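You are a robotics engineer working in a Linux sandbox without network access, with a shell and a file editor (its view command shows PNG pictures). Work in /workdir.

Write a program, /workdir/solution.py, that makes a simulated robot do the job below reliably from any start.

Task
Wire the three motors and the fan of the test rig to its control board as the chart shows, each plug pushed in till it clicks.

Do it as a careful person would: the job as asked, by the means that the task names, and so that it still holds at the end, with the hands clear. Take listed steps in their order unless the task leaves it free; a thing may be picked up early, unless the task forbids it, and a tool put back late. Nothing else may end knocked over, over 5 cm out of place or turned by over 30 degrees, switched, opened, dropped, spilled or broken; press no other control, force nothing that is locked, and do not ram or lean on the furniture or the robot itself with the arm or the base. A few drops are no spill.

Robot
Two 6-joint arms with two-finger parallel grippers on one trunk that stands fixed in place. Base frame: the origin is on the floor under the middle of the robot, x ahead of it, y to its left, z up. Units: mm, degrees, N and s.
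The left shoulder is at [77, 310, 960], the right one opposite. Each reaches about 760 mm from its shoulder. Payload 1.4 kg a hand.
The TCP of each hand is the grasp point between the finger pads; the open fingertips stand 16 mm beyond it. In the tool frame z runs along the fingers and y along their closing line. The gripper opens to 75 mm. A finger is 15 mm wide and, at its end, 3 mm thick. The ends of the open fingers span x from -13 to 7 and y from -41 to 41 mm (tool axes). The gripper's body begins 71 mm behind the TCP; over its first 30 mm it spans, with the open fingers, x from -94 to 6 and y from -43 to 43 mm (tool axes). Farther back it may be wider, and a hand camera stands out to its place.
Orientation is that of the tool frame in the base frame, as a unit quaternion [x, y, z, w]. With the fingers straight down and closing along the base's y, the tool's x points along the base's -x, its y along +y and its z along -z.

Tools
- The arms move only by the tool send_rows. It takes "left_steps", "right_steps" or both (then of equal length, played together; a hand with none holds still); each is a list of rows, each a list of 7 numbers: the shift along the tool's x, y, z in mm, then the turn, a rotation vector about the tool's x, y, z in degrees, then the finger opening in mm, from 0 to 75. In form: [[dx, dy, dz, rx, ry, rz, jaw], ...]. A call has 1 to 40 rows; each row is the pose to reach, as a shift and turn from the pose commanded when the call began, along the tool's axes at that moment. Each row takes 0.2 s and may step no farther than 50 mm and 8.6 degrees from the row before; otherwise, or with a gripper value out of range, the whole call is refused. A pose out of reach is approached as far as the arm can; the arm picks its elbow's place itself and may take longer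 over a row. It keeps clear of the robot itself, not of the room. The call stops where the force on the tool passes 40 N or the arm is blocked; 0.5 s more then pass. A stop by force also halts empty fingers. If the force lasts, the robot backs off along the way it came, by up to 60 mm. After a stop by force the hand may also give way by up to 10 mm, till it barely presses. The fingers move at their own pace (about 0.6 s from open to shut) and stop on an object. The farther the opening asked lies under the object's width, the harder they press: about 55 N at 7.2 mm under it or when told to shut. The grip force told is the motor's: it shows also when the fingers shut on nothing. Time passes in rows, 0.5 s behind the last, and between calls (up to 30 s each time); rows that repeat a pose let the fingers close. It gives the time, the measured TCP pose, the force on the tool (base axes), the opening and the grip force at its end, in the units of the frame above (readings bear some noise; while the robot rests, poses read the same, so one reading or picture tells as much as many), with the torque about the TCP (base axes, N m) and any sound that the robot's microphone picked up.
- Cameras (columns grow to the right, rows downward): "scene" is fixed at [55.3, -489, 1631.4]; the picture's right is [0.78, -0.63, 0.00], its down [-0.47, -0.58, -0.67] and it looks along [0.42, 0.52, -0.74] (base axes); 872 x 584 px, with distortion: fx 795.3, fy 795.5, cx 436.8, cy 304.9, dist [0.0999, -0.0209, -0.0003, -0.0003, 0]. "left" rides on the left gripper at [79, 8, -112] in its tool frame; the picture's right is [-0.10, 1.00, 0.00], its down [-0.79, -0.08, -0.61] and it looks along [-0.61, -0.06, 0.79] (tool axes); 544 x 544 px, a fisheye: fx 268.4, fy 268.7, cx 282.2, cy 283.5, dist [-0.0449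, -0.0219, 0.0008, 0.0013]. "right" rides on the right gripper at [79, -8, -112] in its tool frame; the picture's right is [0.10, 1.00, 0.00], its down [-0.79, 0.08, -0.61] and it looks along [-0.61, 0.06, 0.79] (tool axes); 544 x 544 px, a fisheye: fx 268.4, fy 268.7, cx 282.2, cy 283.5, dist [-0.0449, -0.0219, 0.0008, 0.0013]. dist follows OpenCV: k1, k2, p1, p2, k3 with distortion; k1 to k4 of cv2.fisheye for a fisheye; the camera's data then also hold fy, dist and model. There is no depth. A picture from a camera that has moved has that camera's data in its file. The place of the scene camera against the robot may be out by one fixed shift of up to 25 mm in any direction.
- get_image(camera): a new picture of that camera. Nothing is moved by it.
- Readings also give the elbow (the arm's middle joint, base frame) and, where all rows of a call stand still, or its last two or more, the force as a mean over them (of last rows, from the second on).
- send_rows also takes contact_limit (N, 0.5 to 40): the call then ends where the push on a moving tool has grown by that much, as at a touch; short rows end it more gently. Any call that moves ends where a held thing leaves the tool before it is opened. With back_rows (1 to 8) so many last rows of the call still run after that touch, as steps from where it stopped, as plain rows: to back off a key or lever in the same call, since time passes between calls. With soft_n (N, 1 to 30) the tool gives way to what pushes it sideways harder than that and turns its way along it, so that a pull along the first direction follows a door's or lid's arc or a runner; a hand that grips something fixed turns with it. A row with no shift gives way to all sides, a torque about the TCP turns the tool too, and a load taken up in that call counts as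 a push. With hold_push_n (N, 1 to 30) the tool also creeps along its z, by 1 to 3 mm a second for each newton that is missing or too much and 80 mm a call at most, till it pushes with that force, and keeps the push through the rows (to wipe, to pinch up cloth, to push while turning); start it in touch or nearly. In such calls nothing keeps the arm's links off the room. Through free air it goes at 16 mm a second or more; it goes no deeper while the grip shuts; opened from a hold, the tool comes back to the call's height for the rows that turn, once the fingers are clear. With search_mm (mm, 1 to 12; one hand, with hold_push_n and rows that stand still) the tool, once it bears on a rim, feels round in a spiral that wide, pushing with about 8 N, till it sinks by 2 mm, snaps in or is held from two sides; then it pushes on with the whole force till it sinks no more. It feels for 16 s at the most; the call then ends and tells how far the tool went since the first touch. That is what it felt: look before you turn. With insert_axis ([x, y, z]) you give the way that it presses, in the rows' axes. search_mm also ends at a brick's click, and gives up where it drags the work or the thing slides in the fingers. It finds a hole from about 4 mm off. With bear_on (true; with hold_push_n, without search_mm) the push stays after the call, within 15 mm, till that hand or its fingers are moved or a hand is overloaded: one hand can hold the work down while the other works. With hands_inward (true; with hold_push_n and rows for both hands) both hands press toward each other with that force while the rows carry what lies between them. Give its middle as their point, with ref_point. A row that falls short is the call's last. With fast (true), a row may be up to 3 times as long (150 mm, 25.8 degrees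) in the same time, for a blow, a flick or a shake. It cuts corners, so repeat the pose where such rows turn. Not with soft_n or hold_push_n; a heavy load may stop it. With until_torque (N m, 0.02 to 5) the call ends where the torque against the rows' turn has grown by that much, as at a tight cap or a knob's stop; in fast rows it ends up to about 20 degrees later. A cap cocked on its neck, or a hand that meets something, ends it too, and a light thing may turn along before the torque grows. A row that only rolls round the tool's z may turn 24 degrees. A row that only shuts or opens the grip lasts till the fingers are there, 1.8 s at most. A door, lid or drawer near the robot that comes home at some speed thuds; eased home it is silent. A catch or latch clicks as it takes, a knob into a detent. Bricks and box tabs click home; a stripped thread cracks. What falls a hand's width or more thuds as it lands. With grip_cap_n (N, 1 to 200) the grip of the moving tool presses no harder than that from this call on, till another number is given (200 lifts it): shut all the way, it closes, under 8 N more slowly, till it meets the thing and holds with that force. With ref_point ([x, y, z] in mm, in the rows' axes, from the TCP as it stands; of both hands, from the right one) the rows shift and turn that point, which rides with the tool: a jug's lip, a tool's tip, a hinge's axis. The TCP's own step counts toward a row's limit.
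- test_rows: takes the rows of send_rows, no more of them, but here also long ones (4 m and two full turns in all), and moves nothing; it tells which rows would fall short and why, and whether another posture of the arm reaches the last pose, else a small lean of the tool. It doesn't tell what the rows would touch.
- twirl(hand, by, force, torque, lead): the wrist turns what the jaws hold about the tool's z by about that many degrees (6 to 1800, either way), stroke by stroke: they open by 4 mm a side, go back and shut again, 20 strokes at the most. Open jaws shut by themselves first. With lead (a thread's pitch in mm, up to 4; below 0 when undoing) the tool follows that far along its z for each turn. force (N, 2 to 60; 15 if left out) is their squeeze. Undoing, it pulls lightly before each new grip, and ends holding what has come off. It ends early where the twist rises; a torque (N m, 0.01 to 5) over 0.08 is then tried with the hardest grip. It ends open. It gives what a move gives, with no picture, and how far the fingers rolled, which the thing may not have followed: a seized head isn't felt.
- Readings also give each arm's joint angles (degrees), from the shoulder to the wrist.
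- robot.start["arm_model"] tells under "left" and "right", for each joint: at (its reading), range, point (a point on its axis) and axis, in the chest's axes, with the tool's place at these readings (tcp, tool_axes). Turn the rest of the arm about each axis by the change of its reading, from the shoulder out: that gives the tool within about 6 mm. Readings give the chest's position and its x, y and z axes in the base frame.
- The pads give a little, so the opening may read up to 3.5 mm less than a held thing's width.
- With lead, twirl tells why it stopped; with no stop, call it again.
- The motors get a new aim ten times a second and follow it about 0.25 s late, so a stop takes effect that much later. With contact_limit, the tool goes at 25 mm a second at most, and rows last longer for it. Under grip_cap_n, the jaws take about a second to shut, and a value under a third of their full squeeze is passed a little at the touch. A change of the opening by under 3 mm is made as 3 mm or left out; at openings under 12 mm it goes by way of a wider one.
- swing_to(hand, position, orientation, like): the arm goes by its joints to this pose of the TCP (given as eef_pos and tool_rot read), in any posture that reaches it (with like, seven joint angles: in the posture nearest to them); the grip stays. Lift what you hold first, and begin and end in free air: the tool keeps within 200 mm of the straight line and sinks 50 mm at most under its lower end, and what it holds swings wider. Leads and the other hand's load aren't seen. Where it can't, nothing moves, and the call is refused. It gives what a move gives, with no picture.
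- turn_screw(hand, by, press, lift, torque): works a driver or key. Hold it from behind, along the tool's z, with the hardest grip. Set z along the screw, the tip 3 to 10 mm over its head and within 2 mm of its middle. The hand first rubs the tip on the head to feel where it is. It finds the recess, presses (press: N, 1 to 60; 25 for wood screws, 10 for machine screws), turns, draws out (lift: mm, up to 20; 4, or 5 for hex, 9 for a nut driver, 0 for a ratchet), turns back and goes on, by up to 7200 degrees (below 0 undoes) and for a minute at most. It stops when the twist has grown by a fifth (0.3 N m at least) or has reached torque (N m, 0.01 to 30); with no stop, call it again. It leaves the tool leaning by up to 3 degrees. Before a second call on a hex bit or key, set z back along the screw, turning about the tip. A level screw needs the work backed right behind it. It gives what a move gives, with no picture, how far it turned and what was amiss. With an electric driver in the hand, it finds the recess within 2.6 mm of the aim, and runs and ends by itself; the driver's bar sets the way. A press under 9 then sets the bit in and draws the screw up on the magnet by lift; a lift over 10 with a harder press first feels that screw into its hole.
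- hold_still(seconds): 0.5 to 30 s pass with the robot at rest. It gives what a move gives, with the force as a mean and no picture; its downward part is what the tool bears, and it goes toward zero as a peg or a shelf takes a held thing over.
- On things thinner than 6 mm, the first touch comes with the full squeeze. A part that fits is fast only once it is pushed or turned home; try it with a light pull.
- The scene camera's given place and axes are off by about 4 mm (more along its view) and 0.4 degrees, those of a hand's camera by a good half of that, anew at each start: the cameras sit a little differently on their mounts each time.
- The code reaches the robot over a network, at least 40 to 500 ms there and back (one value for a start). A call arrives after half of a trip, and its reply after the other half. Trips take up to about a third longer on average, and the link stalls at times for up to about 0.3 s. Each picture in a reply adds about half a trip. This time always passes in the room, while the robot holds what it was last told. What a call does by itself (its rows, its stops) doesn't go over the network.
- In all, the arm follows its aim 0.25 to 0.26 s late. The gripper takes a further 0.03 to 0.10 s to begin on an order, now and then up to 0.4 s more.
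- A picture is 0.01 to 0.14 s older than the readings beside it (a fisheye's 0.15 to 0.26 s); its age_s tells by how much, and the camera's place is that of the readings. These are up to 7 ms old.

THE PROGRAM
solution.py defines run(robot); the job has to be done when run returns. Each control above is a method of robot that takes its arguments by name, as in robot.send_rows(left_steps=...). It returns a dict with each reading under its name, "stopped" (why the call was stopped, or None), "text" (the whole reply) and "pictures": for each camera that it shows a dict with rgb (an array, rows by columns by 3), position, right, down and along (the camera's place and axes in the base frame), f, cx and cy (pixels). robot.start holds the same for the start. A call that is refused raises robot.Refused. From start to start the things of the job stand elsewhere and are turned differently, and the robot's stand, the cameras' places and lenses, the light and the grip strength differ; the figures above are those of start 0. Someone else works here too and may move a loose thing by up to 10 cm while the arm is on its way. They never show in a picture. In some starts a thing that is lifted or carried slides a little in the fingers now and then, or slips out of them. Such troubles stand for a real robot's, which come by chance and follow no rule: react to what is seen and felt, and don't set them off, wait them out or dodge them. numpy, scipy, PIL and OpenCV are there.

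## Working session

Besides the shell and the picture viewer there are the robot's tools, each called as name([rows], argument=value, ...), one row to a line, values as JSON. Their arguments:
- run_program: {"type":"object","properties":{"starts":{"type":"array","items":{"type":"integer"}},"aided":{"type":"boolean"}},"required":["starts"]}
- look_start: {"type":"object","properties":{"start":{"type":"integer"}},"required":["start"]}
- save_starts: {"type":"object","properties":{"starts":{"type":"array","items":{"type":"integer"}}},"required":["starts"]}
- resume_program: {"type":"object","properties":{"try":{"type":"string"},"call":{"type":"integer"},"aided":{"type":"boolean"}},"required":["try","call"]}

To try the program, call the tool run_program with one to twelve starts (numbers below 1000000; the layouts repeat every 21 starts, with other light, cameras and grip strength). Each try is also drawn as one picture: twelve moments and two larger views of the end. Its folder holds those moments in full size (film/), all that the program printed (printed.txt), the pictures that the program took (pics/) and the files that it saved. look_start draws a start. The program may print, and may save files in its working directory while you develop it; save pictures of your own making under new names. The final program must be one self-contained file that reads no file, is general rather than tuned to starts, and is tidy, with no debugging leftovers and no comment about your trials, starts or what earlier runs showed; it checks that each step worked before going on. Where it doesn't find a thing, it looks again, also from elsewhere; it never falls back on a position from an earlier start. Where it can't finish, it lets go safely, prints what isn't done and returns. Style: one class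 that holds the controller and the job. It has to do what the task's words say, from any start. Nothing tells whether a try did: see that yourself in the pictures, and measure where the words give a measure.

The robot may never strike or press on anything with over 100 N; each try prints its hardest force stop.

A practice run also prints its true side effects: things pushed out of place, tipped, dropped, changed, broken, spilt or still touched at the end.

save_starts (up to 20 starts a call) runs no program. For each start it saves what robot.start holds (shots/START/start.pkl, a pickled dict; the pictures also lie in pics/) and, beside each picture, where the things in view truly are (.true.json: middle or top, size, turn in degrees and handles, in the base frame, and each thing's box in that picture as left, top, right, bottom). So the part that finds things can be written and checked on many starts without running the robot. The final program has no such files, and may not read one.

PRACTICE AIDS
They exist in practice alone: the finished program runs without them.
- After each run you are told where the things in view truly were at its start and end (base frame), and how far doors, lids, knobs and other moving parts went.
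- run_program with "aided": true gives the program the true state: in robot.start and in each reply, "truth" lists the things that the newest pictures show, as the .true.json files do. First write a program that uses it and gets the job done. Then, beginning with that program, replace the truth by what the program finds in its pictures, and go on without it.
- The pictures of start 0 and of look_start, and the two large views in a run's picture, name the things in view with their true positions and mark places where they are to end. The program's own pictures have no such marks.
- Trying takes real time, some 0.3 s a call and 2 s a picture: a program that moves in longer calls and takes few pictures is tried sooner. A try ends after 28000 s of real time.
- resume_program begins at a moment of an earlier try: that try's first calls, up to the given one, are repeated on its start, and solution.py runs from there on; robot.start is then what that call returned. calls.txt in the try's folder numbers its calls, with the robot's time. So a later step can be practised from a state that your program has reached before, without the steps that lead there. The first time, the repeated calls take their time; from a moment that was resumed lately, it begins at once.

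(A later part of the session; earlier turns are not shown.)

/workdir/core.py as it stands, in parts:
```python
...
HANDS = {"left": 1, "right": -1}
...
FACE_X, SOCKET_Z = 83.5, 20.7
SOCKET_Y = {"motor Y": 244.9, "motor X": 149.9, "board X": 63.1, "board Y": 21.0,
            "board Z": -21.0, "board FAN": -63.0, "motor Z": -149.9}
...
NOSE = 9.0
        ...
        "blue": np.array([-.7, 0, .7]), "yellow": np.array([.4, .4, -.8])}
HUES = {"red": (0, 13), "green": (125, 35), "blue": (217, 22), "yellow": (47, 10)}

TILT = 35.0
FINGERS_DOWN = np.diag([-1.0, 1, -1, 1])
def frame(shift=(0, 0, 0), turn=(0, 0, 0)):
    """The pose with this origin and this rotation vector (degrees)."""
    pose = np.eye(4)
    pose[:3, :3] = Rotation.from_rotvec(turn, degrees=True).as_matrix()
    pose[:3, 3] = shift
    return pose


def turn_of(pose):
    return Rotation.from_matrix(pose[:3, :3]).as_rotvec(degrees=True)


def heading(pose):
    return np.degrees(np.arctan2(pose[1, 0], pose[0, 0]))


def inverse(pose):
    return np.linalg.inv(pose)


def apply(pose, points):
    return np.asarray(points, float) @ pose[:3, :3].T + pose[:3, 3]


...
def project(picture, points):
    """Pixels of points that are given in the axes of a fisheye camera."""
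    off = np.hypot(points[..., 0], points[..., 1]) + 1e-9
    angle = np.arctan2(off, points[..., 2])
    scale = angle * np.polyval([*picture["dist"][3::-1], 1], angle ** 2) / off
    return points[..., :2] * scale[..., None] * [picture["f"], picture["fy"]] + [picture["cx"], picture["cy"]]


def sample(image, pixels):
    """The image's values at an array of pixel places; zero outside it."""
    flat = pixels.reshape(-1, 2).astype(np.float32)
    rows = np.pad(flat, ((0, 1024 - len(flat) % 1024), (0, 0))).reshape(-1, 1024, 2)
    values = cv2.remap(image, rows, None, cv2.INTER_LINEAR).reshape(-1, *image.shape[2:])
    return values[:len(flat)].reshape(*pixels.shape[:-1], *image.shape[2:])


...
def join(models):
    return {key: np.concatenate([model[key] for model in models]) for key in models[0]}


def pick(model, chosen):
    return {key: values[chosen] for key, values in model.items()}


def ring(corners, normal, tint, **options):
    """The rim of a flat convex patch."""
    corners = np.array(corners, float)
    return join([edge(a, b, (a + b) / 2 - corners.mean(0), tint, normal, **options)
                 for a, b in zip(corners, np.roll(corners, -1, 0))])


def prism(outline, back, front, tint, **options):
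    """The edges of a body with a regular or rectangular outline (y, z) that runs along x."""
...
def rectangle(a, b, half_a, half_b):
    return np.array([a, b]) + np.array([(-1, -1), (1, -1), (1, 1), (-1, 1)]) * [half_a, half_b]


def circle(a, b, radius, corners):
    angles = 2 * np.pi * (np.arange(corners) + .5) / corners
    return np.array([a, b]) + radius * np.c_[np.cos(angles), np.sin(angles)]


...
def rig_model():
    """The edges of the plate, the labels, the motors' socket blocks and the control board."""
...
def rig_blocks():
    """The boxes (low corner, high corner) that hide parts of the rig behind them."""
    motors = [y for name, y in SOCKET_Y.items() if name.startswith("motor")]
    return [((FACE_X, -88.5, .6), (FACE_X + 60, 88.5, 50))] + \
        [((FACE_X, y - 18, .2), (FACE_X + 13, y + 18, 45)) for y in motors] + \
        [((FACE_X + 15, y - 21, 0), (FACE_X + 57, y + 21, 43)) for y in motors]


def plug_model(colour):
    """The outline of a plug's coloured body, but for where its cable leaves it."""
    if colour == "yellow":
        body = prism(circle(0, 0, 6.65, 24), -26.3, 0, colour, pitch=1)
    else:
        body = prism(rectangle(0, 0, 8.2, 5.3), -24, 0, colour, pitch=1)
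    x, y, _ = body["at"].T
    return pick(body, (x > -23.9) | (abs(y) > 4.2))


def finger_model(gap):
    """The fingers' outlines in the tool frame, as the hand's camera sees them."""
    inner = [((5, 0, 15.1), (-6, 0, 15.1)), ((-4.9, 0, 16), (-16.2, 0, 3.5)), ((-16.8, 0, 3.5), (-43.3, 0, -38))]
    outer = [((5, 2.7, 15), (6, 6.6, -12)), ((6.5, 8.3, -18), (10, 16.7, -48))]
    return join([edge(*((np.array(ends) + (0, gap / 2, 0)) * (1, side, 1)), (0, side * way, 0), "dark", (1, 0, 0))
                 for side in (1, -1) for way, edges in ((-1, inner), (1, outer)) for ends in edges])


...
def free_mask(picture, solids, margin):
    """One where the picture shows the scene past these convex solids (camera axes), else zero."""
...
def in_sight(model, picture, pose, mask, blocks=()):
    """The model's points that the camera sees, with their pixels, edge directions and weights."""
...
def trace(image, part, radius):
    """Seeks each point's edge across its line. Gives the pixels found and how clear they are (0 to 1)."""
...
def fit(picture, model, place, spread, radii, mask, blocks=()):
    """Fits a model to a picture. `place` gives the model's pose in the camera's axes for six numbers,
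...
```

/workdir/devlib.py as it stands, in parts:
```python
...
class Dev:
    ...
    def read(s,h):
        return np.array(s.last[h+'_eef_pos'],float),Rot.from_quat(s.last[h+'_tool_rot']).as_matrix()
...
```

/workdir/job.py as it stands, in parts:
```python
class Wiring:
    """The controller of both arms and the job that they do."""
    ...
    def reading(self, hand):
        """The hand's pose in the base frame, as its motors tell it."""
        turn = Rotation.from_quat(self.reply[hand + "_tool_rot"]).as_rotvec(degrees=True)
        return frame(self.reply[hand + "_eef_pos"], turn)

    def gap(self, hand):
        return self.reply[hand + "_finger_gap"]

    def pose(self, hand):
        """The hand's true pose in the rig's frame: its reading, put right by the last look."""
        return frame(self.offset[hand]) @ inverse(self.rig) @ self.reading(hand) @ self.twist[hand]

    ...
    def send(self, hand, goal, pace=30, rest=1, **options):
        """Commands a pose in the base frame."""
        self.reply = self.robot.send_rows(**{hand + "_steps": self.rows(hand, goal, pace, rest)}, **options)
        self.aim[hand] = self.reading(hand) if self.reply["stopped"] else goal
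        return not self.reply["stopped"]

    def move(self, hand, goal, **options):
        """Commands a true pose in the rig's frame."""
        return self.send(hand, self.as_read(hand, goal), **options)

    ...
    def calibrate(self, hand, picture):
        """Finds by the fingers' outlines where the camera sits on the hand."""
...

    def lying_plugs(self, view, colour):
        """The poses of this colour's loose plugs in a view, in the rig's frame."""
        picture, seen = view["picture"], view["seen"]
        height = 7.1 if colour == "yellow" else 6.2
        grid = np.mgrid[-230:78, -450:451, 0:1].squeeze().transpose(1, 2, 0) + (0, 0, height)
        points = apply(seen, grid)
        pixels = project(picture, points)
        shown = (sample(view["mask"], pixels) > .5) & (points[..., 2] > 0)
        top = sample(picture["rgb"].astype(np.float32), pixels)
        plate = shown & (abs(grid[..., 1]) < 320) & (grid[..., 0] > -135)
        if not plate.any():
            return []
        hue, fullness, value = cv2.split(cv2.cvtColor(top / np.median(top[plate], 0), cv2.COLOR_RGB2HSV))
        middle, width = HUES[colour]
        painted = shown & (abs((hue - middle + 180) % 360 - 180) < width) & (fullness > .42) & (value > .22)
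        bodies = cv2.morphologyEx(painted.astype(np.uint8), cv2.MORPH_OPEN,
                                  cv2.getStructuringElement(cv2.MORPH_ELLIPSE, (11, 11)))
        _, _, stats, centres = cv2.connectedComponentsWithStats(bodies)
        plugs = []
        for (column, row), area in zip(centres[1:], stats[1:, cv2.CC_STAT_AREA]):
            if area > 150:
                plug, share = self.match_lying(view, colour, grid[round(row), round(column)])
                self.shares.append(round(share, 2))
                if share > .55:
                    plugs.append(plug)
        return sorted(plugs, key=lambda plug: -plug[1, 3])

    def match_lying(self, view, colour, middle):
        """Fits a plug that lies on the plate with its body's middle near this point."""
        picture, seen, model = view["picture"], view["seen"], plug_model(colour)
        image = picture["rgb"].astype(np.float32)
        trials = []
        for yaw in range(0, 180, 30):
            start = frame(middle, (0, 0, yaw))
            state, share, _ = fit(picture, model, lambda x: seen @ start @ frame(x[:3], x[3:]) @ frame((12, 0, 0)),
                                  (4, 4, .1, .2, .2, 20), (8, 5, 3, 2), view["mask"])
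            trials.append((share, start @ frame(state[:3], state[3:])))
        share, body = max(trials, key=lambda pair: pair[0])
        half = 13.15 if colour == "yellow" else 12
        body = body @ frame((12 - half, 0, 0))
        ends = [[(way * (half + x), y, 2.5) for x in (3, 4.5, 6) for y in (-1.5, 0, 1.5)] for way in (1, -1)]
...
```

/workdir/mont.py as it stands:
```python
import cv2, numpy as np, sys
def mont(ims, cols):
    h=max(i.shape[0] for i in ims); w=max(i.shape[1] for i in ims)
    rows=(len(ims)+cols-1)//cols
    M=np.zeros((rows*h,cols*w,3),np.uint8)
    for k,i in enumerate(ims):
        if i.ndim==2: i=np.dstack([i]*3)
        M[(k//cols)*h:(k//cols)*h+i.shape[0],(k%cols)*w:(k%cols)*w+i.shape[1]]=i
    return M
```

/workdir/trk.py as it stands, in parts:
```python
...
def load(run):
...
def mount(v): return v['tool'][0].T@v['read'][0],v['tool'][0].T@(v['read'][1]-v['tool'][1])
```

View /workdir/view/a.png

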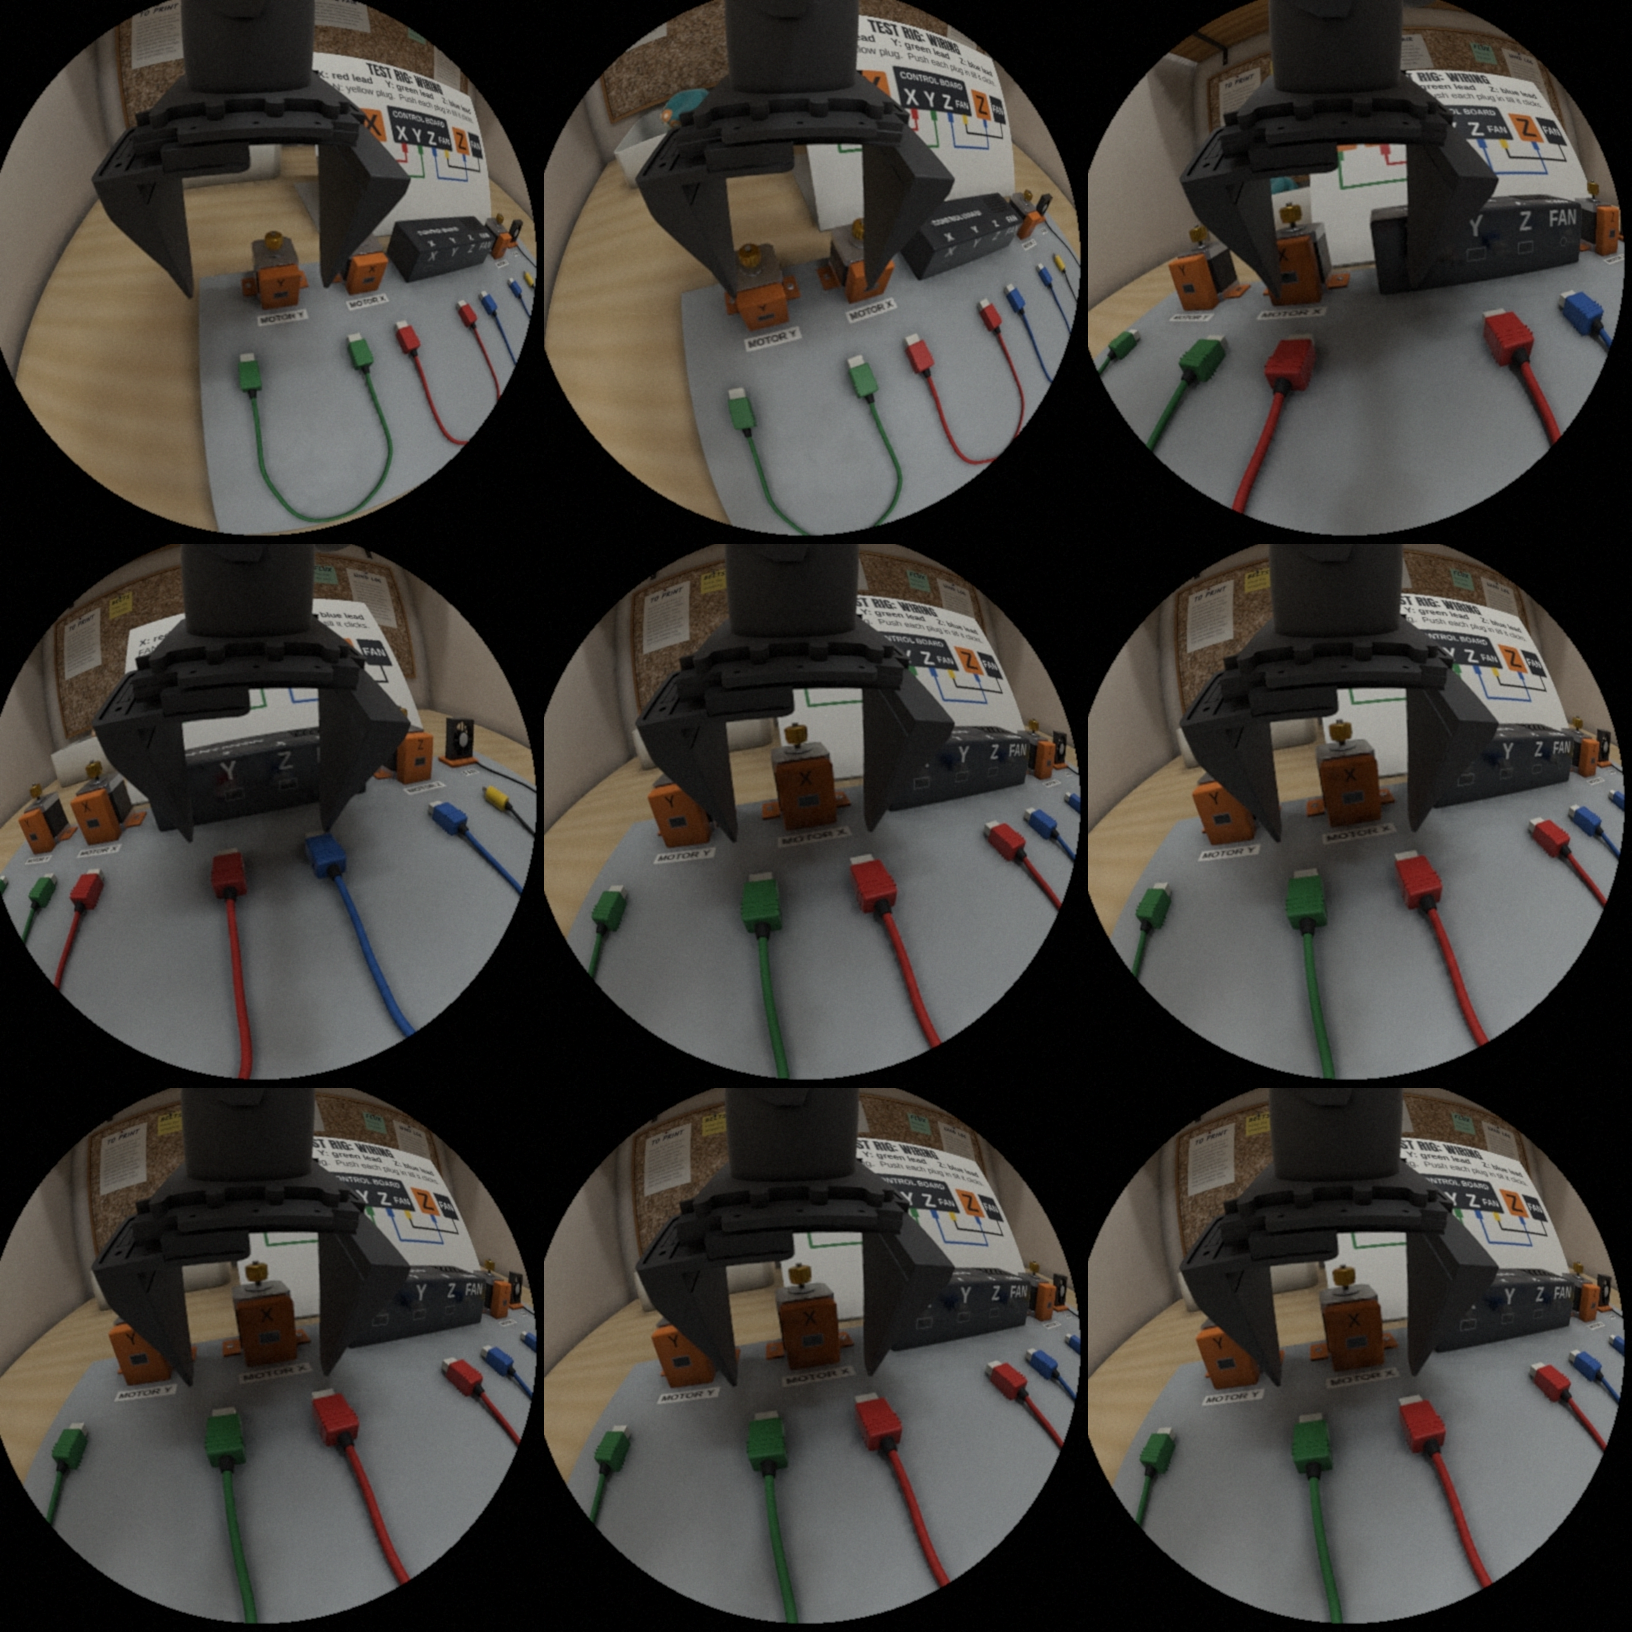

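```bash
cd /workdir && python - <<'E'
import re
c=open('core.py').read()
c=c.replace('''HUES = {"red": (0, 13), "green": (125, 35), "blue": (217, 22), "yellow": (47, 10)}''',
'''# Each plug's hue, how far that may be off, and its least saturation.
PAINT = {"red": (0, 13, .45), "green": (125, 35, .27), "blue": (217, 22, .38), "yellow": (47, 10, .5)}''')
old=c[c.index('def plug_model'):c.index('def finger_model')]
new='''def plug_size(colour):
    """The length of a plug's body and the height of its axis when it lies."""
    return (26.3, 7.1) if colour == "yellow" else (24.0, 6.2)


def plug_model(colour):
    """The outline of a plug's body, but for where its cable leaves it, and of its nose."""
    length = plug_size(colour)[0]
    if colour == "yellow":
        body = prism(circle(0, 0, 6.65, 24), -length, 0, colour, pitch=1)
    else:
        body = prism(rectangle(0, 0, 8.2, 5.3), -length, 0, colour, pitch=1)
    x, y, _ = body["at"].T
    return pick(body, (x > .1 - length) | (abs(y) > 4.2))


def nose_model():
    """The outline of a flat plug's white nose."""
    nose = prism(rectangle(0, 0, 6.25, 3.25), 0, NOSE, "light", pitch=1)
    return pick(nose, nose["at"][:, 0] > 0)


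'''
c=c.replace(old,new)
open('core.py','w').write(c)
j=open('job.py').read()
j=j[:j.index('    def lying_plugs')]+'''    def lying_plugs(self, view, colour):
        """The poses of this colour's loose plugs in a view, in the rig's frame, from left to right."""
        picture, seen = view["picture"], view["seen"]
        grid = np.mgrid[-230:78, -450:451, 0:1].squeeze().transpose(1, 2, 0) + (0, 0, plug_size(colour)[1])
        points = apply(seen, grid)
        pixels = project(picture, points)
        shown = (sample(view["mask"], pixels) > .5) & (points[..., 2] > 0)
        plate = shown & (abs(grid[..., 1]) < 320) & (grid[..., 0] > -135)
        if not plate.any():
            return []
        image = picture["rgb"].astype(np.float32)
        hue, fullness, value = cv2.split(cv2.cvtColor(image / np.median(sample(image, pixels[plate]), 0),
                                                      cv2.COLOR_RGB2HSV))
        middle, width, least = PAINT[colour]
        paint = ((abs((hue - middle + 180) % 360 - 180) < width) & (fullness > least) & (value > .2)).astype(np.float32)
        bodies = cv2.morphologyEx((shown & (sample(paint, pixels) > .5)).astype(np.uint8), cv2.MORPH_OPEN,
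                                  cv2.getStructuringElement(cv2.MORPH_ELLIPSE, (11, 11)))
        _, _, stats, centres = cv2.connectedComponentsWithStats(bodies)
        plugs = []
        for (column, row), area in zip(centres[1:], stats[1:, cv2.CC_STAT_AREA]):
            if area > 150:
                guess = self.rough_plug(view, colour, grid[round(row), round(column)], paint, value)
                plug, share = self.match_lying(view, colour, guess)
                self.shares.append(round(share, 2))
                if share > .55:
                    plugs.append(plug)
        return sorted(plugs, key=lambda plug: -plug[1, 3])

    @staticmethod
    def rough_plug(view, colour, middle, paint, value):
        """The pose near this middle where body, light nose, dark relief and cable suit the picture best."""
        length = plug_size(colour)[0]
        poses = np.array([frame(middle + (x, y, 0), (0, 0, yaw)) @ frame((length / 2, 0, 0))
                          for x in range(-6, 7, 2) for y in range(-4, 5, 2) for yaw in range(0, 360, 8)])
        to_camera = view["seen"] @ poses

        def mean_of(image, xs, ys, zs):
            points = np.array(np.meshgrid(xs, ys, zs)).reshape(3, -1).T
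            points = points @ to_camera[:, :3, :3].transpose(0, 2, 1) + to_camera[:, None, :3, 3]
            return sample(image, project(view["picture"], points)).mean(1)

        dark, light = (1 - paint) * np.clip(2 - 3 * value, 0, 1), (1 - paint) * np.clip(5 * value - 5.1, 0, 1)
        side = 4 if colour == "yellow" else 7
        score = 2 * mean_of(paint, np.linspace(1.5 - length, -1.5, 4), (-side, side), (-3.5, 3.5))
        score += mean_of(dark, -length - np.array([3.5, 5, 6.5]), 0, 1.5)
        score += mean_of(dark if colour == "yellow" else paint, -length - np.array([11, 14, 17]), 0, 0) / 2
        if colour != "yellow":
            score += mean_of(light, (5.5, 7.5), (-4, 0, 4), 3)
        return poses[score.argmax()]

    @staticmethod
    def match_lying(view, colour, guess):
        """Fits a plug that lies on the plate. Gives its pose and the share of its edges that match."""
        body = frame((-12, 0, 0))
        state, share, _ = fit(view["picture"], plug_model(colour),
                              lambda x: view["seen"] @ guess @ body @ frame(x[:3], x[3:]) @ inverse(body),
                              (3, 3, .1, .2, .2, 5), (5, 3, 2, 2), view["mask"])
        return guess @ body @ frame(state[:3], state[3:]) @ inverse(body), share
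'''
open('job.py','w').write(j)
E
cat > off4.py <<'E'
import pickle,time
exec(open('core.py').read()+open('job.py').read())
np.set_printoptions(suppress=True,linewidth=170,precision=1)
V=pickle.load(open('startviews.pkl','rb'))
w=Wiring.__new__(Wiring)
T={'green':[285,185],'red':[130,30],'blue':[-25,-125],'yellow':[-200]}
E=[]
t=time.time()
for v in V:
    cam=inverse(v['seen'])[:3,3]
    for c in T:
        w.shares=[]
        P=w.lying_plugs(v,c)
        for y in T[c]:
            X=apply(v['seen'],[(10,y,6)]); vis=sample(v['mask'],project(v['picture'],X))[0]>.9
            m=[p for p in P if np.hypot(p[0,3]-22,p[1,3]-y)<15]
            d=np.linalg.norm(X)
            if m: E.append((d,m[0][0,3]-22,m[0][1,3]-y,heading(m[0]),c=='yellow'))
            if m and abs(heading(m[0]))>10: print('head',v['name'],c,y,int(d),int(heading(m[0])))
            if vis and not m and d<520: print('miss',v['name'],c,y,int(d),w.shares)
        for p in P:
            if min(np.hypot(p[0,3]-22,p[1,3]-y) for y in T[c])>15: print('false',v['name'],c,p[:3,3],w.shares)
print(time.time()-t)
E=np.array(E)
for lo,hi in((0,350),(350,420),(420,520),(520,900)):
  for yy in (0,1):
    e=E[(E[:,0]>lo)&(E[:,0]<=hi)&(E[:,4]==yy)]
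    if len(e): print(lo,hi,yy,len(e),np.median(e[:,1:4],0),e[:,1:4].std(0))
E
python off4.py
```

```text
head 0l blue -125 776 -16
head 0l yellow -200 838 -15
head 1r green 185 765 31
miss 2l blue -25 410 [np.float64(0.56), np.float64(0.52)]
head 2r green 285 893 15
miss 5r green 185 461 [np.float64(0.47), np.float64(0.54)]
miss 5r red 130 433 [np.float64(0.62), np.float64(0.53)]
miss 6l green 285 474 [np.float64(0.47), np.float64(0.51)]
head 6l yellow -200 832 -15
miss 7l green 285 386 [np.float64(0.91), np.float64(0.54)]
miss 7r red 30 448 [np.float64(0.51), np.float64(0.59)]
miss 9l green 285 470 [np.float64(0.55), np.float64(0.54)]
head 9l blue -125 789 -15
miss 9r green 285 517 [np.float64(0.55), np.float64(0.54)]
miss 9r green 185 454 [np.float64(0.55), np.float64(0.54)]
miss 11l green 285 454 [np.float64(0.5), np.float64(0.54)]
miss 11l green 185 505 [np.float64(0.5), np.float64(0.54)]
head 13r red 130 747 24
miss 14l green 185 499 [np.float64(0.52)]
head 14l yellow -200 780 -15
miss 14r red 30 416 [np.float64(0.55), np.float64(0.59)]
miss 14r blue -25 397 [np.float64(0.94), np.float64(0.54)]
miss 16l green 285 471 [np.float64(0.45), np.float64(0.51)]
miss 19r green 185 498 [np.float64(0.5), np.float64(0.55)]
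miss 19r red 130 465 [np.float64(0.6), np.float64(0.54)]
miss 22r green 185 485 [np.float64(0.54), np.float64(0.44)]
miss 22r red 130 453 [np.float64(0.54), np.float64(0.47)]
miss 22r red 30 407 [np.float64(0.54), np.float64(0.47)]
miss 23r red 130 503 [np.float64(0.55)]
miss 42r red 130 505 [np.float64(0.54)]
head 63r green 285 859 15
head 63r green 185 775 16
head 63r red 130 731 15
16.41583013534546
350 420 0 65 [-0.   0.1  0.2] [0.3 0.6 1.2]
350 420 1 12 [0.4 0.6 0. ] [0.3 0.2 0.4]
420 520 0 64 [ 0.1 -0.1  0.1] [0.5 1.1 2.5]
420 520 1 9 [ 0.3  0.7 -0.1] [0.6 1.7 3.3]
520 900 0 96 [-0.2 -0.7  0.3] [0.9 3.1 7.9]
520 900 1 16 [ 0.1 -1.  -7.1] [1.  2.5 5.9]
```

```bash
cd /workdir && cat > dv.py <<'E'
"""dev drawing"""
import cv2, numpy as np
from mont import mont
def crop(picture, centre, half=40, z=6, marks=()):
    im=picture['rgb'][...,::-1]
    cx,cy=int(centre[0]),int(centre[1])
    M=np.array([[z,0,(half-cx+.5)*z-.5],[0,z,(half-cy+.5)*z-.5]],float)
    o=cv2.warpAffine(im,M,(2*half*z,2*half*z),flags=cv2.INTER_CUBIC)
    o=np.clip(255*(o/255.)**.75,0,255).astype(np.uint8)
    for P,col in marks:
        for p in P:
            q=M@[p[0],p[1],1]; cv2.circle(o,(int(q[0]*8),int(q[1]*8)),8,col,-1,cv2.LINE_AA,3)
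    return np.ascontiguousarray(o[::-1,::-1])
def txt(o,s):
    cv2.putText(o,s,(4,16),0,.5,(0,0,0),3); cv2.putText(o,s,(4,16),0,.5,(255,255,255),1); return o
E
cat > off5.py <<'E'
import pickle,time
exec(open('core.py').read()+open('job.py').read())
from dv import *
V={v['name']:v for v in pickle.load(open('startviews.pkl','rb'))}
w=Wiring.__new__(Wiring)
ims=[]
for n,c,y in [('2l','blue',-25),('5r','green',185),('7l','green',285),('14r','red',30),('22r','red',30),('14r','blue',-125)]:
    v=V[n]; g=frame((22,y,6.2)); p,s=w.match_lying(v,c,g)
    part=in_sight(plug_model(c),v['picture'],v['seen']@p,v['mask']); f,cl=trace(v['picture']['rgb'].astype(np.float32),part,2)
    ims.append(txt(crop(v['picture'],part['pixel'].mean(0),18,12,[(part['pixel'],(255,255,255)),(f[cl>.1],(0,255,255))]),f'{n} {s:.2f} {part["weight"].sum():.1f}'))
cv2.imwrite('view/a.png',mont(ims,3))
E
python off5.py
```

```text
(no output)
```

View /workdir/view/a.png

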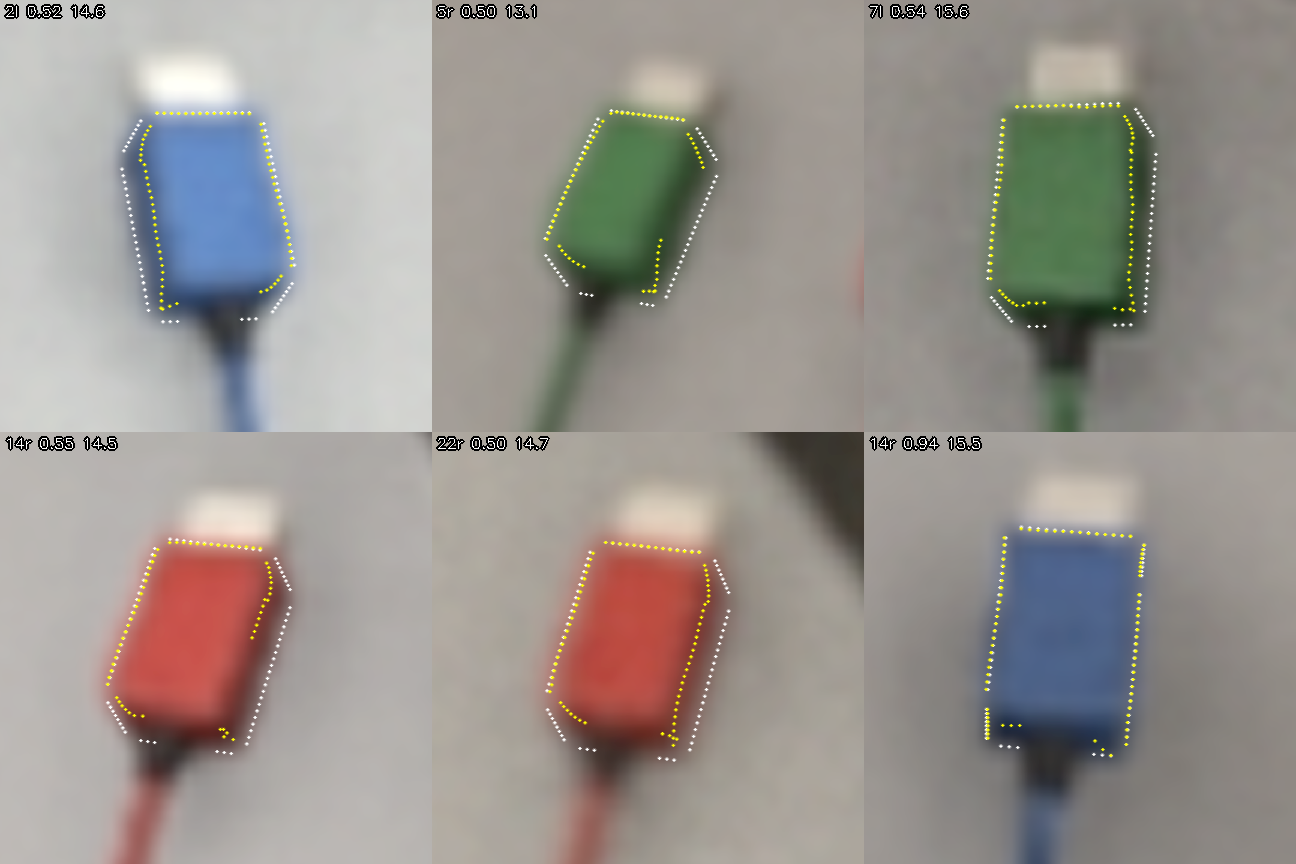

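```bash
cd /workdir && python - <<'E'
c=open('core.py').read()
old=c[c.index('def plug_model'):c.index('def nose_model')]
new='''def plug_model(colour):
    """The rim of a flat plug's top, or the round plug's outline but for where its cable leaves it."""
    length = plug_size(colour)[0]
    if colour != "yellow":
        return ring(np.c_[rectangle(-length / 2, 0, length / 2, 8.2), np.full(4, 5.3)], (0, 0, 1), colour, pitch=1)
    body = prism(circle(0, 0, 6.65, 24), -length, 0, colour, pitch=1)
    x, y, _ = body["at"].T
    return pick(body, (x > .1 - length) | (abs(y) > 4.2))


'''
c=c.replace(old,new)
open('core.py','w').write(c)
E
python off4.py | grep -v head
```

```text
miss 18l blue -125 489 [np.float64(0.65), np.float64(0.53)]
16.54964256286621
350 420 0 71 [-0.5 -0.1  0. ] [0.5 0.7 1.3]
350 420 1 12 [0.4 0.6 0. ] [0.3 0.2 0.4]
420 520 0 80 [-0.5 -0.8  0. ] [0.6 1.1 3.2]
420 520 1 9 [ 0.3  0.7 -0.1] [0.6 1.7 3.3]
520 900 0 126 [-0.7 -0.4  0. ] [0.8 1.8 6.3]
520 900 1 16 [ 0.1 -1.  -7.1] [1.  2.5 5.9]
```

```bash
cd /workdir && cat > dev.py <<'E'


# ---- development wrapper ----
import pickle as _pk, sys as _sys
_sys.path.insert(0, '/workdir')
from dv import crop as _crop, txt as _txt, mont as _mont
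np.set_printoptions(suppress=True, linewidth=200, precision=1)
class Spy:
    def __init__(s, robot):
        s.r = robot; s.start = robot.start; s.Refused = robot.Refused; s.n = 0; s.last = robot.start
    def __getattr__(s, k):
        f = getattr(s.r, k)
        def g(*a, **kw):
            rep = f(*a, **kw); s.n += 1
            if 'time_s' in rep and 'left_eef_pos' in rep: s.last = rep
            return rep
        return g
def six(p): return np.r_[p[:3, 3], turn_of(p)]
E
cat > exp.py <<'E'
HOLD = frame((-21, 0, 11.8), (0, -TILT, 0)) @ FINGERS_DOWN
def run(robot):
    robot=Spy(robot)
    w=Wiring(robot); w.shares=[]; LOG=[]
    def look(h,tag):
        v=w.look(h); LOG.append(dict(tag=tag,n=robot.n,view=v,held=w.held,mount=w.mount[h],gap=w.gap(h),hand=h,reply={k:x for k,x in w.reply.items() if k not in('pictures','truth')},aim=w.aim[h])); return v
    def fit_held(h,v,c,spread):
        state,share,cov=fit(v['picture'],plug_model(c),lambda x: inverse(w.mount[h])@w.held@frame((-12,0,0))@frame(x[:3],x[3:])@frame((12,0,0)),spread,(5,3,2,2),free_mask(v['picture'],[],2))
        return state,share
    try:
        for h,s in HANDS.items():
            w.jaw[h]=75
            w.send(h,frame((300,s*280,960),(0,-10,0))@FINGERS_DOWN)
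        for h in HANDS:
            p=w.picture(h); print('cal',w.calibrate(h,p),w.mount[h][:3,3]); v=w.look(h,p); print(h,w.share,w.rig[:3,3],heading(w.rig),w.offset[h],turn_of(w.twist[h]))
        h='left'; c='red'
        for y0,sock in ((130,'motor X'),(30,'board X')):
            plug=frame((22,y0,6.2))
            w.jaw[h]=40
            for up in (90,40,15,5,0):
                g=frame((0,0,up))@plug@HOLD
                (w.move if up==90 else w.nudge)(h,g)
                v=look(h,f'down{up}'); P=w.lying_plugs(v,c)
                if P: plug=min(P,key=lambda p:np.linalg.norm((p-plug)[:3,3]))
                print(robot.n,up,'share %.2f'%w.share,w.shares,'plug',six(plug),'err',six(frame((0,0,-up))@w.pose(h)@inverse(HOLD)@inverse(frame(turn=turn_of(plug))))-np.r_[plug[:3,3],0,0,0],w.reply[h+'_contact_force']); w.shares=[]
            w.jaw[h]=0; w.send(h,w.aim[h],rest=2)
            print('shut',w.gap(h),w.reply[h+'_grip_force'],w.reply[h+'_contact_force'])
            w.held=inverse(w.pose(h))@plug
            v=look(h,'shut'); print(robot.n,'%.2f'%w.share,six(w.pose(h)@inverse(HOLD)),fit_held(h,v,c,(2,2,2,3,3,3)))
            S=frame((FACE_X,SOCKET_Y[sock],SOCKET_Z))
            w.move(h,frame((0,0,20))@w.pose(h))
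            v=look(h,'lift'); st,sh=fit_held(h,v,c,(2,2,2,3,3,3)); print(robot.n,'lift %.2f'%w.share,st,sh,w.gap(h))
            w.held=w.held@frame((-12,0,0))@frame(st[:3],st[3:])@frame((12,0,0))
            for back in (32,26,21,17,14,11.5):
                (w.move if back==32 else w.nudge)(h,S@frame((-back,0,0))@inverse(w.held))
                v=look(h,f'near{back}'); st,sh=fit_held(h,v,c,(2,2,2,3,3,3))
                print(robot.n,back,'%.2f'%w.share,'tip',six(inverse(S)@w.pose(h)@w.held@frame((NOSE,0,0))),'held',st,'%.2f'%sh,w.reply[h+'_contact_force'])
            for k in range(8):
                d=w.rig[:3,0]*4
                w.send(h,frame(d)@w.aim[h],pace=2)
                v=look(h,f'push{k}'); st,sh=fit_held(h,v,c,(2,2,2,3,3,3))
                print(robot.n,'push',k,'%.2f'%w.share,'front',six(inverse(S)@w.pose(h)@w.held),'held',st,'%.2f'%sh,w.reply[h+'_contact_force'],'lag',(w.aim[h]-w.reading(h))[:3,3],w.reply['stopped'],w.reply.get('sound'))
                if 'click' in w.reply['text'] or w.reply['stopped']: print(w.reply['text'],list(w.reply)); break
            w.send(h,w.reading(h))
            w.jaw[h]=26; w.send(h,w.aim[h],rest=2); w.held=None; w.plugged.append(sock)
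            v=look(h,'open')
            w.move(h,frame((-15,0,50))@w.pose(h)); v=look(h,'away')
    finally:
        _pk.dump(LOG,open('log.pkl','wb'))
E
cat core.py job.py dev.py exp.py > solution.py; python -c "import solution"
```

```text
(no output)
```

run_program(starts=[1])

```text
start 1: the program ran to its end; ended at 74 s after 98 calls; force stops 0; side effects: none; picture: runs/006_start1/film.png
truly, at the start (base frame, mm): green lead middle [329.0, 246.0, 757.0]; green plug middle [424.0, 298.0, 760.0], turned -88.0 degrees; green plug middle [427.0, 198.0, 760.0], turned -88.0 degrees; red lead middle [333.0, 90.0, 757.0]; red plug middle [428.0, 143.0, 760.0], turned -88.0 degrees; red plug middle [431.0, 43.0, 760.0], turned -88.0 degrees; blue lead middle [337.0, -64.0, 757.0]; blue plug middle [433.0, -12.0, 760.0], turned -88.0 degrees; blue plug middle [435.0, -112.0, 760.0], turned -88.0 degrees; fan lead middle [381.0, -248.0, 756.0]; yellow plug middle [437.0, -187.0, 761.0], turned -89.0 degrees; test rig middle [419.0, 13.0, 782.0], turned -88.0 degrees
truly, at the end (base frame, mm): green lead middle [329.0, 246.0, 757.0]; green plug middle [424.0, 298.0, 760.0], turned -88.0 degrees; green plug middle [427.0, 198.0, 760.0], turned -89.0 degrees; red lead middle [385.0, 127.0, 764.0]; red plug middle [480.0, 167.0, 776.0], turned -98.0 degrees; red plug middle [483.0, 78.0, 775.0], turned -91.0 degrees; blue lead middle [337.0, -64.0, 757.0]; blue plug middle [433.0, -12.0, 760.0], turned -88.0 degrees; blue plug middle [435.0, -112.0, 760.0], turned -89.0 degrees; fan lead middle [381.0, -248.0, 756.0]; yellow plug middle [437.0, -187.0, 761.0], turned -88.0 degrees; test rig middle [419.0, 13.0, 782.0], turned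 -88.0 degrees; wiring chart middle [703.0, -30.0, 873.0], turned -89.0 degrees
 -15. ] err [-0.1 -2.9  0.1 -1.   0.4  0.5] [-0.1, -0.3, 1.5]
57 15 share 0.80 [np.float64(0.67)] plug [ 23.9  27.    6.2   0.    0.  -14.9] err [-0.9  0.2 -1.1 -0.1  0.6 -0.3] [-0.1, 0.2, -0.4]
59 5 share 0.81 [np.float64(0.6)] plug [ 23.8  27.2   6.2  -0.    0.  -14.7] err [ 1.6  1.2  0.2  0.2  0.1 -0.1] [0.2, -0.2, 0.7]
61 0 share 0.83 [np.float64(0.59)] plug [ 23.9  26.9   6.2  -0.    0.  -13.9] err [ 0.9  1.2  1.3  0.1  0.2 -0.8] [0.2, 0.2, 0.0]
shut 15.8 56.3 [-0.2, 0.1, -0.2]
63 0.79 [ 25.6  27.8   7.3   0.   -0.4 -14.6] (array([-0.2,  2.1,  0.8, -0. ,  0.2, -0.1]), np.float64(0.5896343188491971))
65 lift 0.83 [-0.   2.2  0.9 -0.9  0.2  0.7] 0.5476692901332045 15.8
67 32 0.85 tip [-25.2  -4.6   3.5   0.6   0.1  -0.7] held [-0.2 -0.1  0.2  0.9  0.2 -0.6] 0.60 [1.1, -0.2, 0.4]
69 26 0.86 tip [-17.8   2.2  -0.9   0.2  -0.2   0.5] held [-0.2 -0.1  0.2  0.9  0.2 -0.5] 0.63 [0.1, 0.4, 1.3]
71 21 0.87 tip [-12.   -0.8  -0.9  -0.1  -0.1   0.1] held [-0.2 -0.1  0.1  0.5  0.2 -0.6] 0.66 [0.5, -0.5, -0.4]
73 17 0.87 tip [-7.5 -0.7  0.3 -0.1 -0.6  0.3] held [-0.1 -0.1  0.1  0.2  0.4 -0.4] 0.64 [0.1, -0.2, 0.6]
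75 14 0.88 tip [-5.2  0.   0.5 -0.1 -0.2  0. ] held [-0.2 -0.2  0.1  0.6  0.5 -0.2] 0.64 [-1.3, 0.9, -0.6]
77 11.5 0.87 tip [-2.5  0.3  0.3  0.1  0.1  0.1] held [ 0.1 -0.2  0.   0.2  0.  -0.3] 0.63 [0.4, 0.0, -0.3]
79 push 0 0.90 front [-10.1  -0.6   1.6   0.3   0.6  -0.1] held [-0.3 -0.2  0.1  0.1  0.1 -1.2] 0.65 [-2.0, 1.3, 1.2] lag [ 1.7 -0.1 -2.7] None None
81 push 1 0.90 front [-10.1  -0.5   1.7   0.6   1.1  -0.3] held [-0.3 -0.2  0.2  0.6  0.4 -0.5] 0.64 [-2.8, 0.2, 2.9] lag [ 5.3 -0.2 -2.7] None None
83 push 2 0.92 front [-10.   -0.4   1.8   0.9   1.8  -0.6] held [-0.3 -0.2  0.3  0.7  0.3 -0.6] 0.64 [-4.6, 1.1, 3.7] lag [ 8.8 -0.  -2.5] None None
85 push 3 0.91 front [-9.9 -0.2  1.9  1.2  2.6 -0.8] held [-0.1 -0.2  0.1  0.5 -0.  -0.8] 0.62 [-5.9, 1.4, 5.3] lag [12.  -0.7 -2.3] None None
87 push 4 0.92 front [-9.6  0.2  2.   1.4  3.4 -1.1] held [ 0.  -0.2  0.   0.6  0.  -0.6] 0.64 [-4.6, 1.3, 5.6] lag [15.3 -1.  -2.5] None None
89 push 5 0.91 front [-9.4  0.6  2.1  1.7  4.  -1.3] held [-0.2 -0.2  0.2  0.4  0.4 -0.4] 0.64 [-6.7, 0.9, 6.0] lag [18.6 -1.5 -2.2] None None
91 push 6 0.93 front [-9.3  0.7  2.2  2.   4.9 -1.7] held [-0.2 -0.1  0.1  0.4  0.  -0.6] 0.63 [-7.8, 1.3, 7.1] lag [22.1 -2.  -2.3] None None
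93 push 7 0.92 front [-9.3  0.8  2.4  2.2  5.6 -1.9] held [-0.2 -0.2  0.1  0.3  0.  -0.8] 0.63 [-9.0, 1.5, 8.4] lag [25.6 -2.3 -2.2] None None
```

```bash
cd /workdir && head -32 runs/006_start1/printed.txt; cat > ov.py <<'E'
import pickle,sys
exec(open('core.py').read())
from dv import *
L=pickle.load(open(sys.argv[1]+'/log.pkl','rb'))
want=[int(x) for x in sys.argv[2].split(',')]
half=int(sys.argv[3]) if len(sys.argv)>3 else 45
ims=[]; RM=rig_model()
for e in L:
    if e['n'] in want:
        v=e['view']; p=v['picture']; marks=[]
        marks.append((in_sight(RM,p,v['seen'],v['mask'],rig_blocks())['pixel'],(0,255,255)))
        if e['held'] is not None:
            P=inverse(e['mount'])@e['held']
            marks.append((in_sight(join([plug_model(e.get('colour','red')),nose_model()]),p,P,np.ones_like(v['mask']))['pixel'],(255,255,255)))
        ims.append(txt(crop(p,project(p,apply(inverse(e['mount']),[(0,0,16)]))[0],half,270//half,marks if len(sys.argv)<5 else []),f"{e['n']} {e['tag']}"))
cv2.imwrite('view/a.png',mont(ims,3))
E
python ov.py runs/006_start1 15,17,19,31,33,47,49,77,93
```

```text
cal True [  80.5    6.4 -113.3]
left 0.8636399260500771 [431.4  18.  754. ] 4.705758204274482 [ 0.   0.  -2.2] [-1.2  5.   0.2]
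cal True [  81.2   -7.  -114.3]
right 0.8284669773874018 [414.5  10.4 754. ] 1.0718212444777049 [ 0.1 -0.3  4.2] [1.5 0.2 1.2]
6 90 share 0.91 [np.float64(0.8), np.float64(0.72)] plug [ 22.  130.2   6.2  -0.   -0.    0.1] err [ 0.8  9.6 -7.3  2.4 -0.4  0. ] [-0.3, 0.2, 0.7]
8 40 share 0.87 [np.float64(0.85), np.float64(0.8)] plug [ 21.9 130.3   6.2  -0.   -0.    0.4] err [ 2.5  1.3  1.9  0.4 -0.6  0.1] [-0.1, 0.3, 0.0]
10 15 share 0.83 [np.float64(0.85), np.float64(0.66)] plug [ 22.7 130.3   6.2  -0.   -0.   -0.1] err [-1.   0.1 -0.7  0.   0.   0.7] [-0.2, 0.1, -0.4]
12 5 share 0.79 [np.float64(0.75), np.float64(0.64)] plug [ 22.8 130.2   6.2   0.    0.   -0.6] err [-1.2 -2.2 -0.7 -0.2  0.2  0.2] [0.1, -0.1, -0.2]
14 0 share 0.79 [np.float64(0.79), np.float64(0.56)] plug [ 23.  130.3   6.2  -0.   -0.    1.3] err [-0.1 -1.9  0.3 -0.3  0.2 -1.8] [0.1, -0.6, -0.5]
shut 15.8 55.8 [-0.5, 0.3, -0.3]
16 0.82 [ 23.4 128.3   6.6  -0.4  -0.1  -0.6] (array([-0.3, -1.5,  0.3, -0.1,  0.5, -0.2]), np.float64(0.5445172898467768))
18 lift 0.85 [-0.3 -1.1 -0.3  0.2  0.4 -0.3] 0.3742210870281917 15.8
20 32 0.86 tip [-24.   -2.4  -0.6  -0.5   0.5   0.3] held [ 0.3 -0.3  2.3 -0.3 -0.4 -0.1] 0.55 [-0.4, 0.3, 1.4]
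22 26 0.88 tip [-16.9  -0.3  -0.1  -0.3  -0.1  -0.1] held [-0.1 -0.5  0.8 -0.3  0.1 -0.1] 0.55 [-1.0, -0.2, -0.1]
24 21 0.88 tip [-11.7  -1.   -0.2  -0.1   0.2  -0.1] held [-0.1 -0.5  0.8 -0.2  0.1 -0.9] 0.63 [-0.4, 0.0, -0.4]
26 17 0.88 tip [-9.2 -1.1  0.3  0.  -0.1 -0.3] held [-0.3 -0.5  0.8  0.   0.3 -0.5] 0.65 [-0.1, 0.1, 0.0]
28 14 0.90 tip [-5.   1.3 -0.4  0.  -0.2  0.2] held [-0.  -0.5  0.6 -0.2 -0.  -0.9] 0.66 [0.0, 0.7, 0.7]
30 11.5 0.90 tip [-2.1  0.3  1.7  0.2 -0.1  0.1] held [-0.1 -0.6  0.4 -0.1  0.3 -0.1] 0.64 [0.1, 0.9, 0.1]
32 push 0 0.91 front [-8.9 -0.3  0.3  0.4  0.2  0.1] held [-0.2 -0.3  0.6  0.   0.5 -0.2] 0.61 [-1.9, 0.3, 1.4] lag [ 1.7 -0.  -0.1] None None
34 push 1 0.90 front [-8.9 -0.3  0.5  0.7  0.8 -0.1] held [-0.1 -0.5  0.6  0.3  0.2 -0.9] 0.64 [-2.7, 0.9, 1.4] lag [ 5.3 -0.3  0. ] None None
36 push 2 0.90 front [-8.9 -0.3  0.6  1.   1.7 -0.3] held [-0.2 -0.5  0.6  0.4  0.5 -0.8] 0.61 [-5.2, 0.6, 4.2] lag [ 8.9 -0.6  0.1] None None
38 push 3 0.90 front [-8.8 -0.1  0.7  1.2  2.4 -0.5] held [-0.2 -0.5  0.7 -0.3  0.6  0. ] 0.64 [-5.0, 0.6, 4.7] lag [12.4 -0.8  0.1] None None
40 push 4 0.90 front [-8.5  0.2  0.7  1.4  3.  -0.6] held [-0.1 -0.4  0.6  0.   0.6  0.2] 0.59 [-5.9, 0.7, 5.9] lag [15.8 -1.2  0.2] None None
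42 push 5 0.90 front [-8.3  0.5  0.8  1.6  3.7 -0.8] held [-0.1 -0.5  0.6 -0.2  0.5  0.2] 0.64 [-7.8, 0.6, 8.0] lag [19.  -1.3  0.2] None None
44 push 6 0.89 front [-8.   0.8  0.8  1.8  4.4 -0.9] held [-0.1 -0.5  0.6 -0.1  0.3 -0.7] 0.64 [-8.4, 0.9, 10.2] lag [22.3 -1.8  0.4] None None
46 push 7 0.90 front [-8.   1.   0.9  2.1  5.1 -1.1] held [-0.2 -0.4  0.6 -0.2  0.3 -0.4] 0.65 [-8.6, 0.9, 9.2] lag [25.8 -2.   0.4] None None
53 90 share 0.93 [np.float64(0.62), np.float64(0.37)] plug [ 23.1  27.    6.2   0.   -0.  -15. ] err [ 3.4  9.7  1.8  1.3 -1.5 14.3] [-1.4, 1.1, -0.5]
55 40 share 0.90 [np.float64(0.71)] plug [ 23.   27.    6.2  -0.   -0.  -15. ] err [-0.1 -2.9  0.1 -1.   0.4  0.5] [-0.1, -0.3, 1.5]
57 15 share 0.80 [np.float64(0.67)] plug [ 23.9  27.    6.2   0.    0.  -14.9] err [-0.9  0.2 -1.1 -0.1  0.6 -0.3] [-0.1, 0.2, -0.4]
59 5 share 0.81 [np.float64(0.6)] plug [ 23.8  27.2   6.2  -0.    0.  -14.7] err [ 1.6  1.2  0.2  0.2  0.1 -0.1] [0.2, -0.2, 0.7]
61 0 share 0.83 [np.float64(0.59)] plug [ 23.9  26.9   6.2  -0.    0.  -13.9] err [ 0.9  1.2  1.3  0.1  0.2 -0.8] [0.2, 0.2, 0.0]
shut 15.8 56.3 [-0.2, 0.1, -0.2]
```

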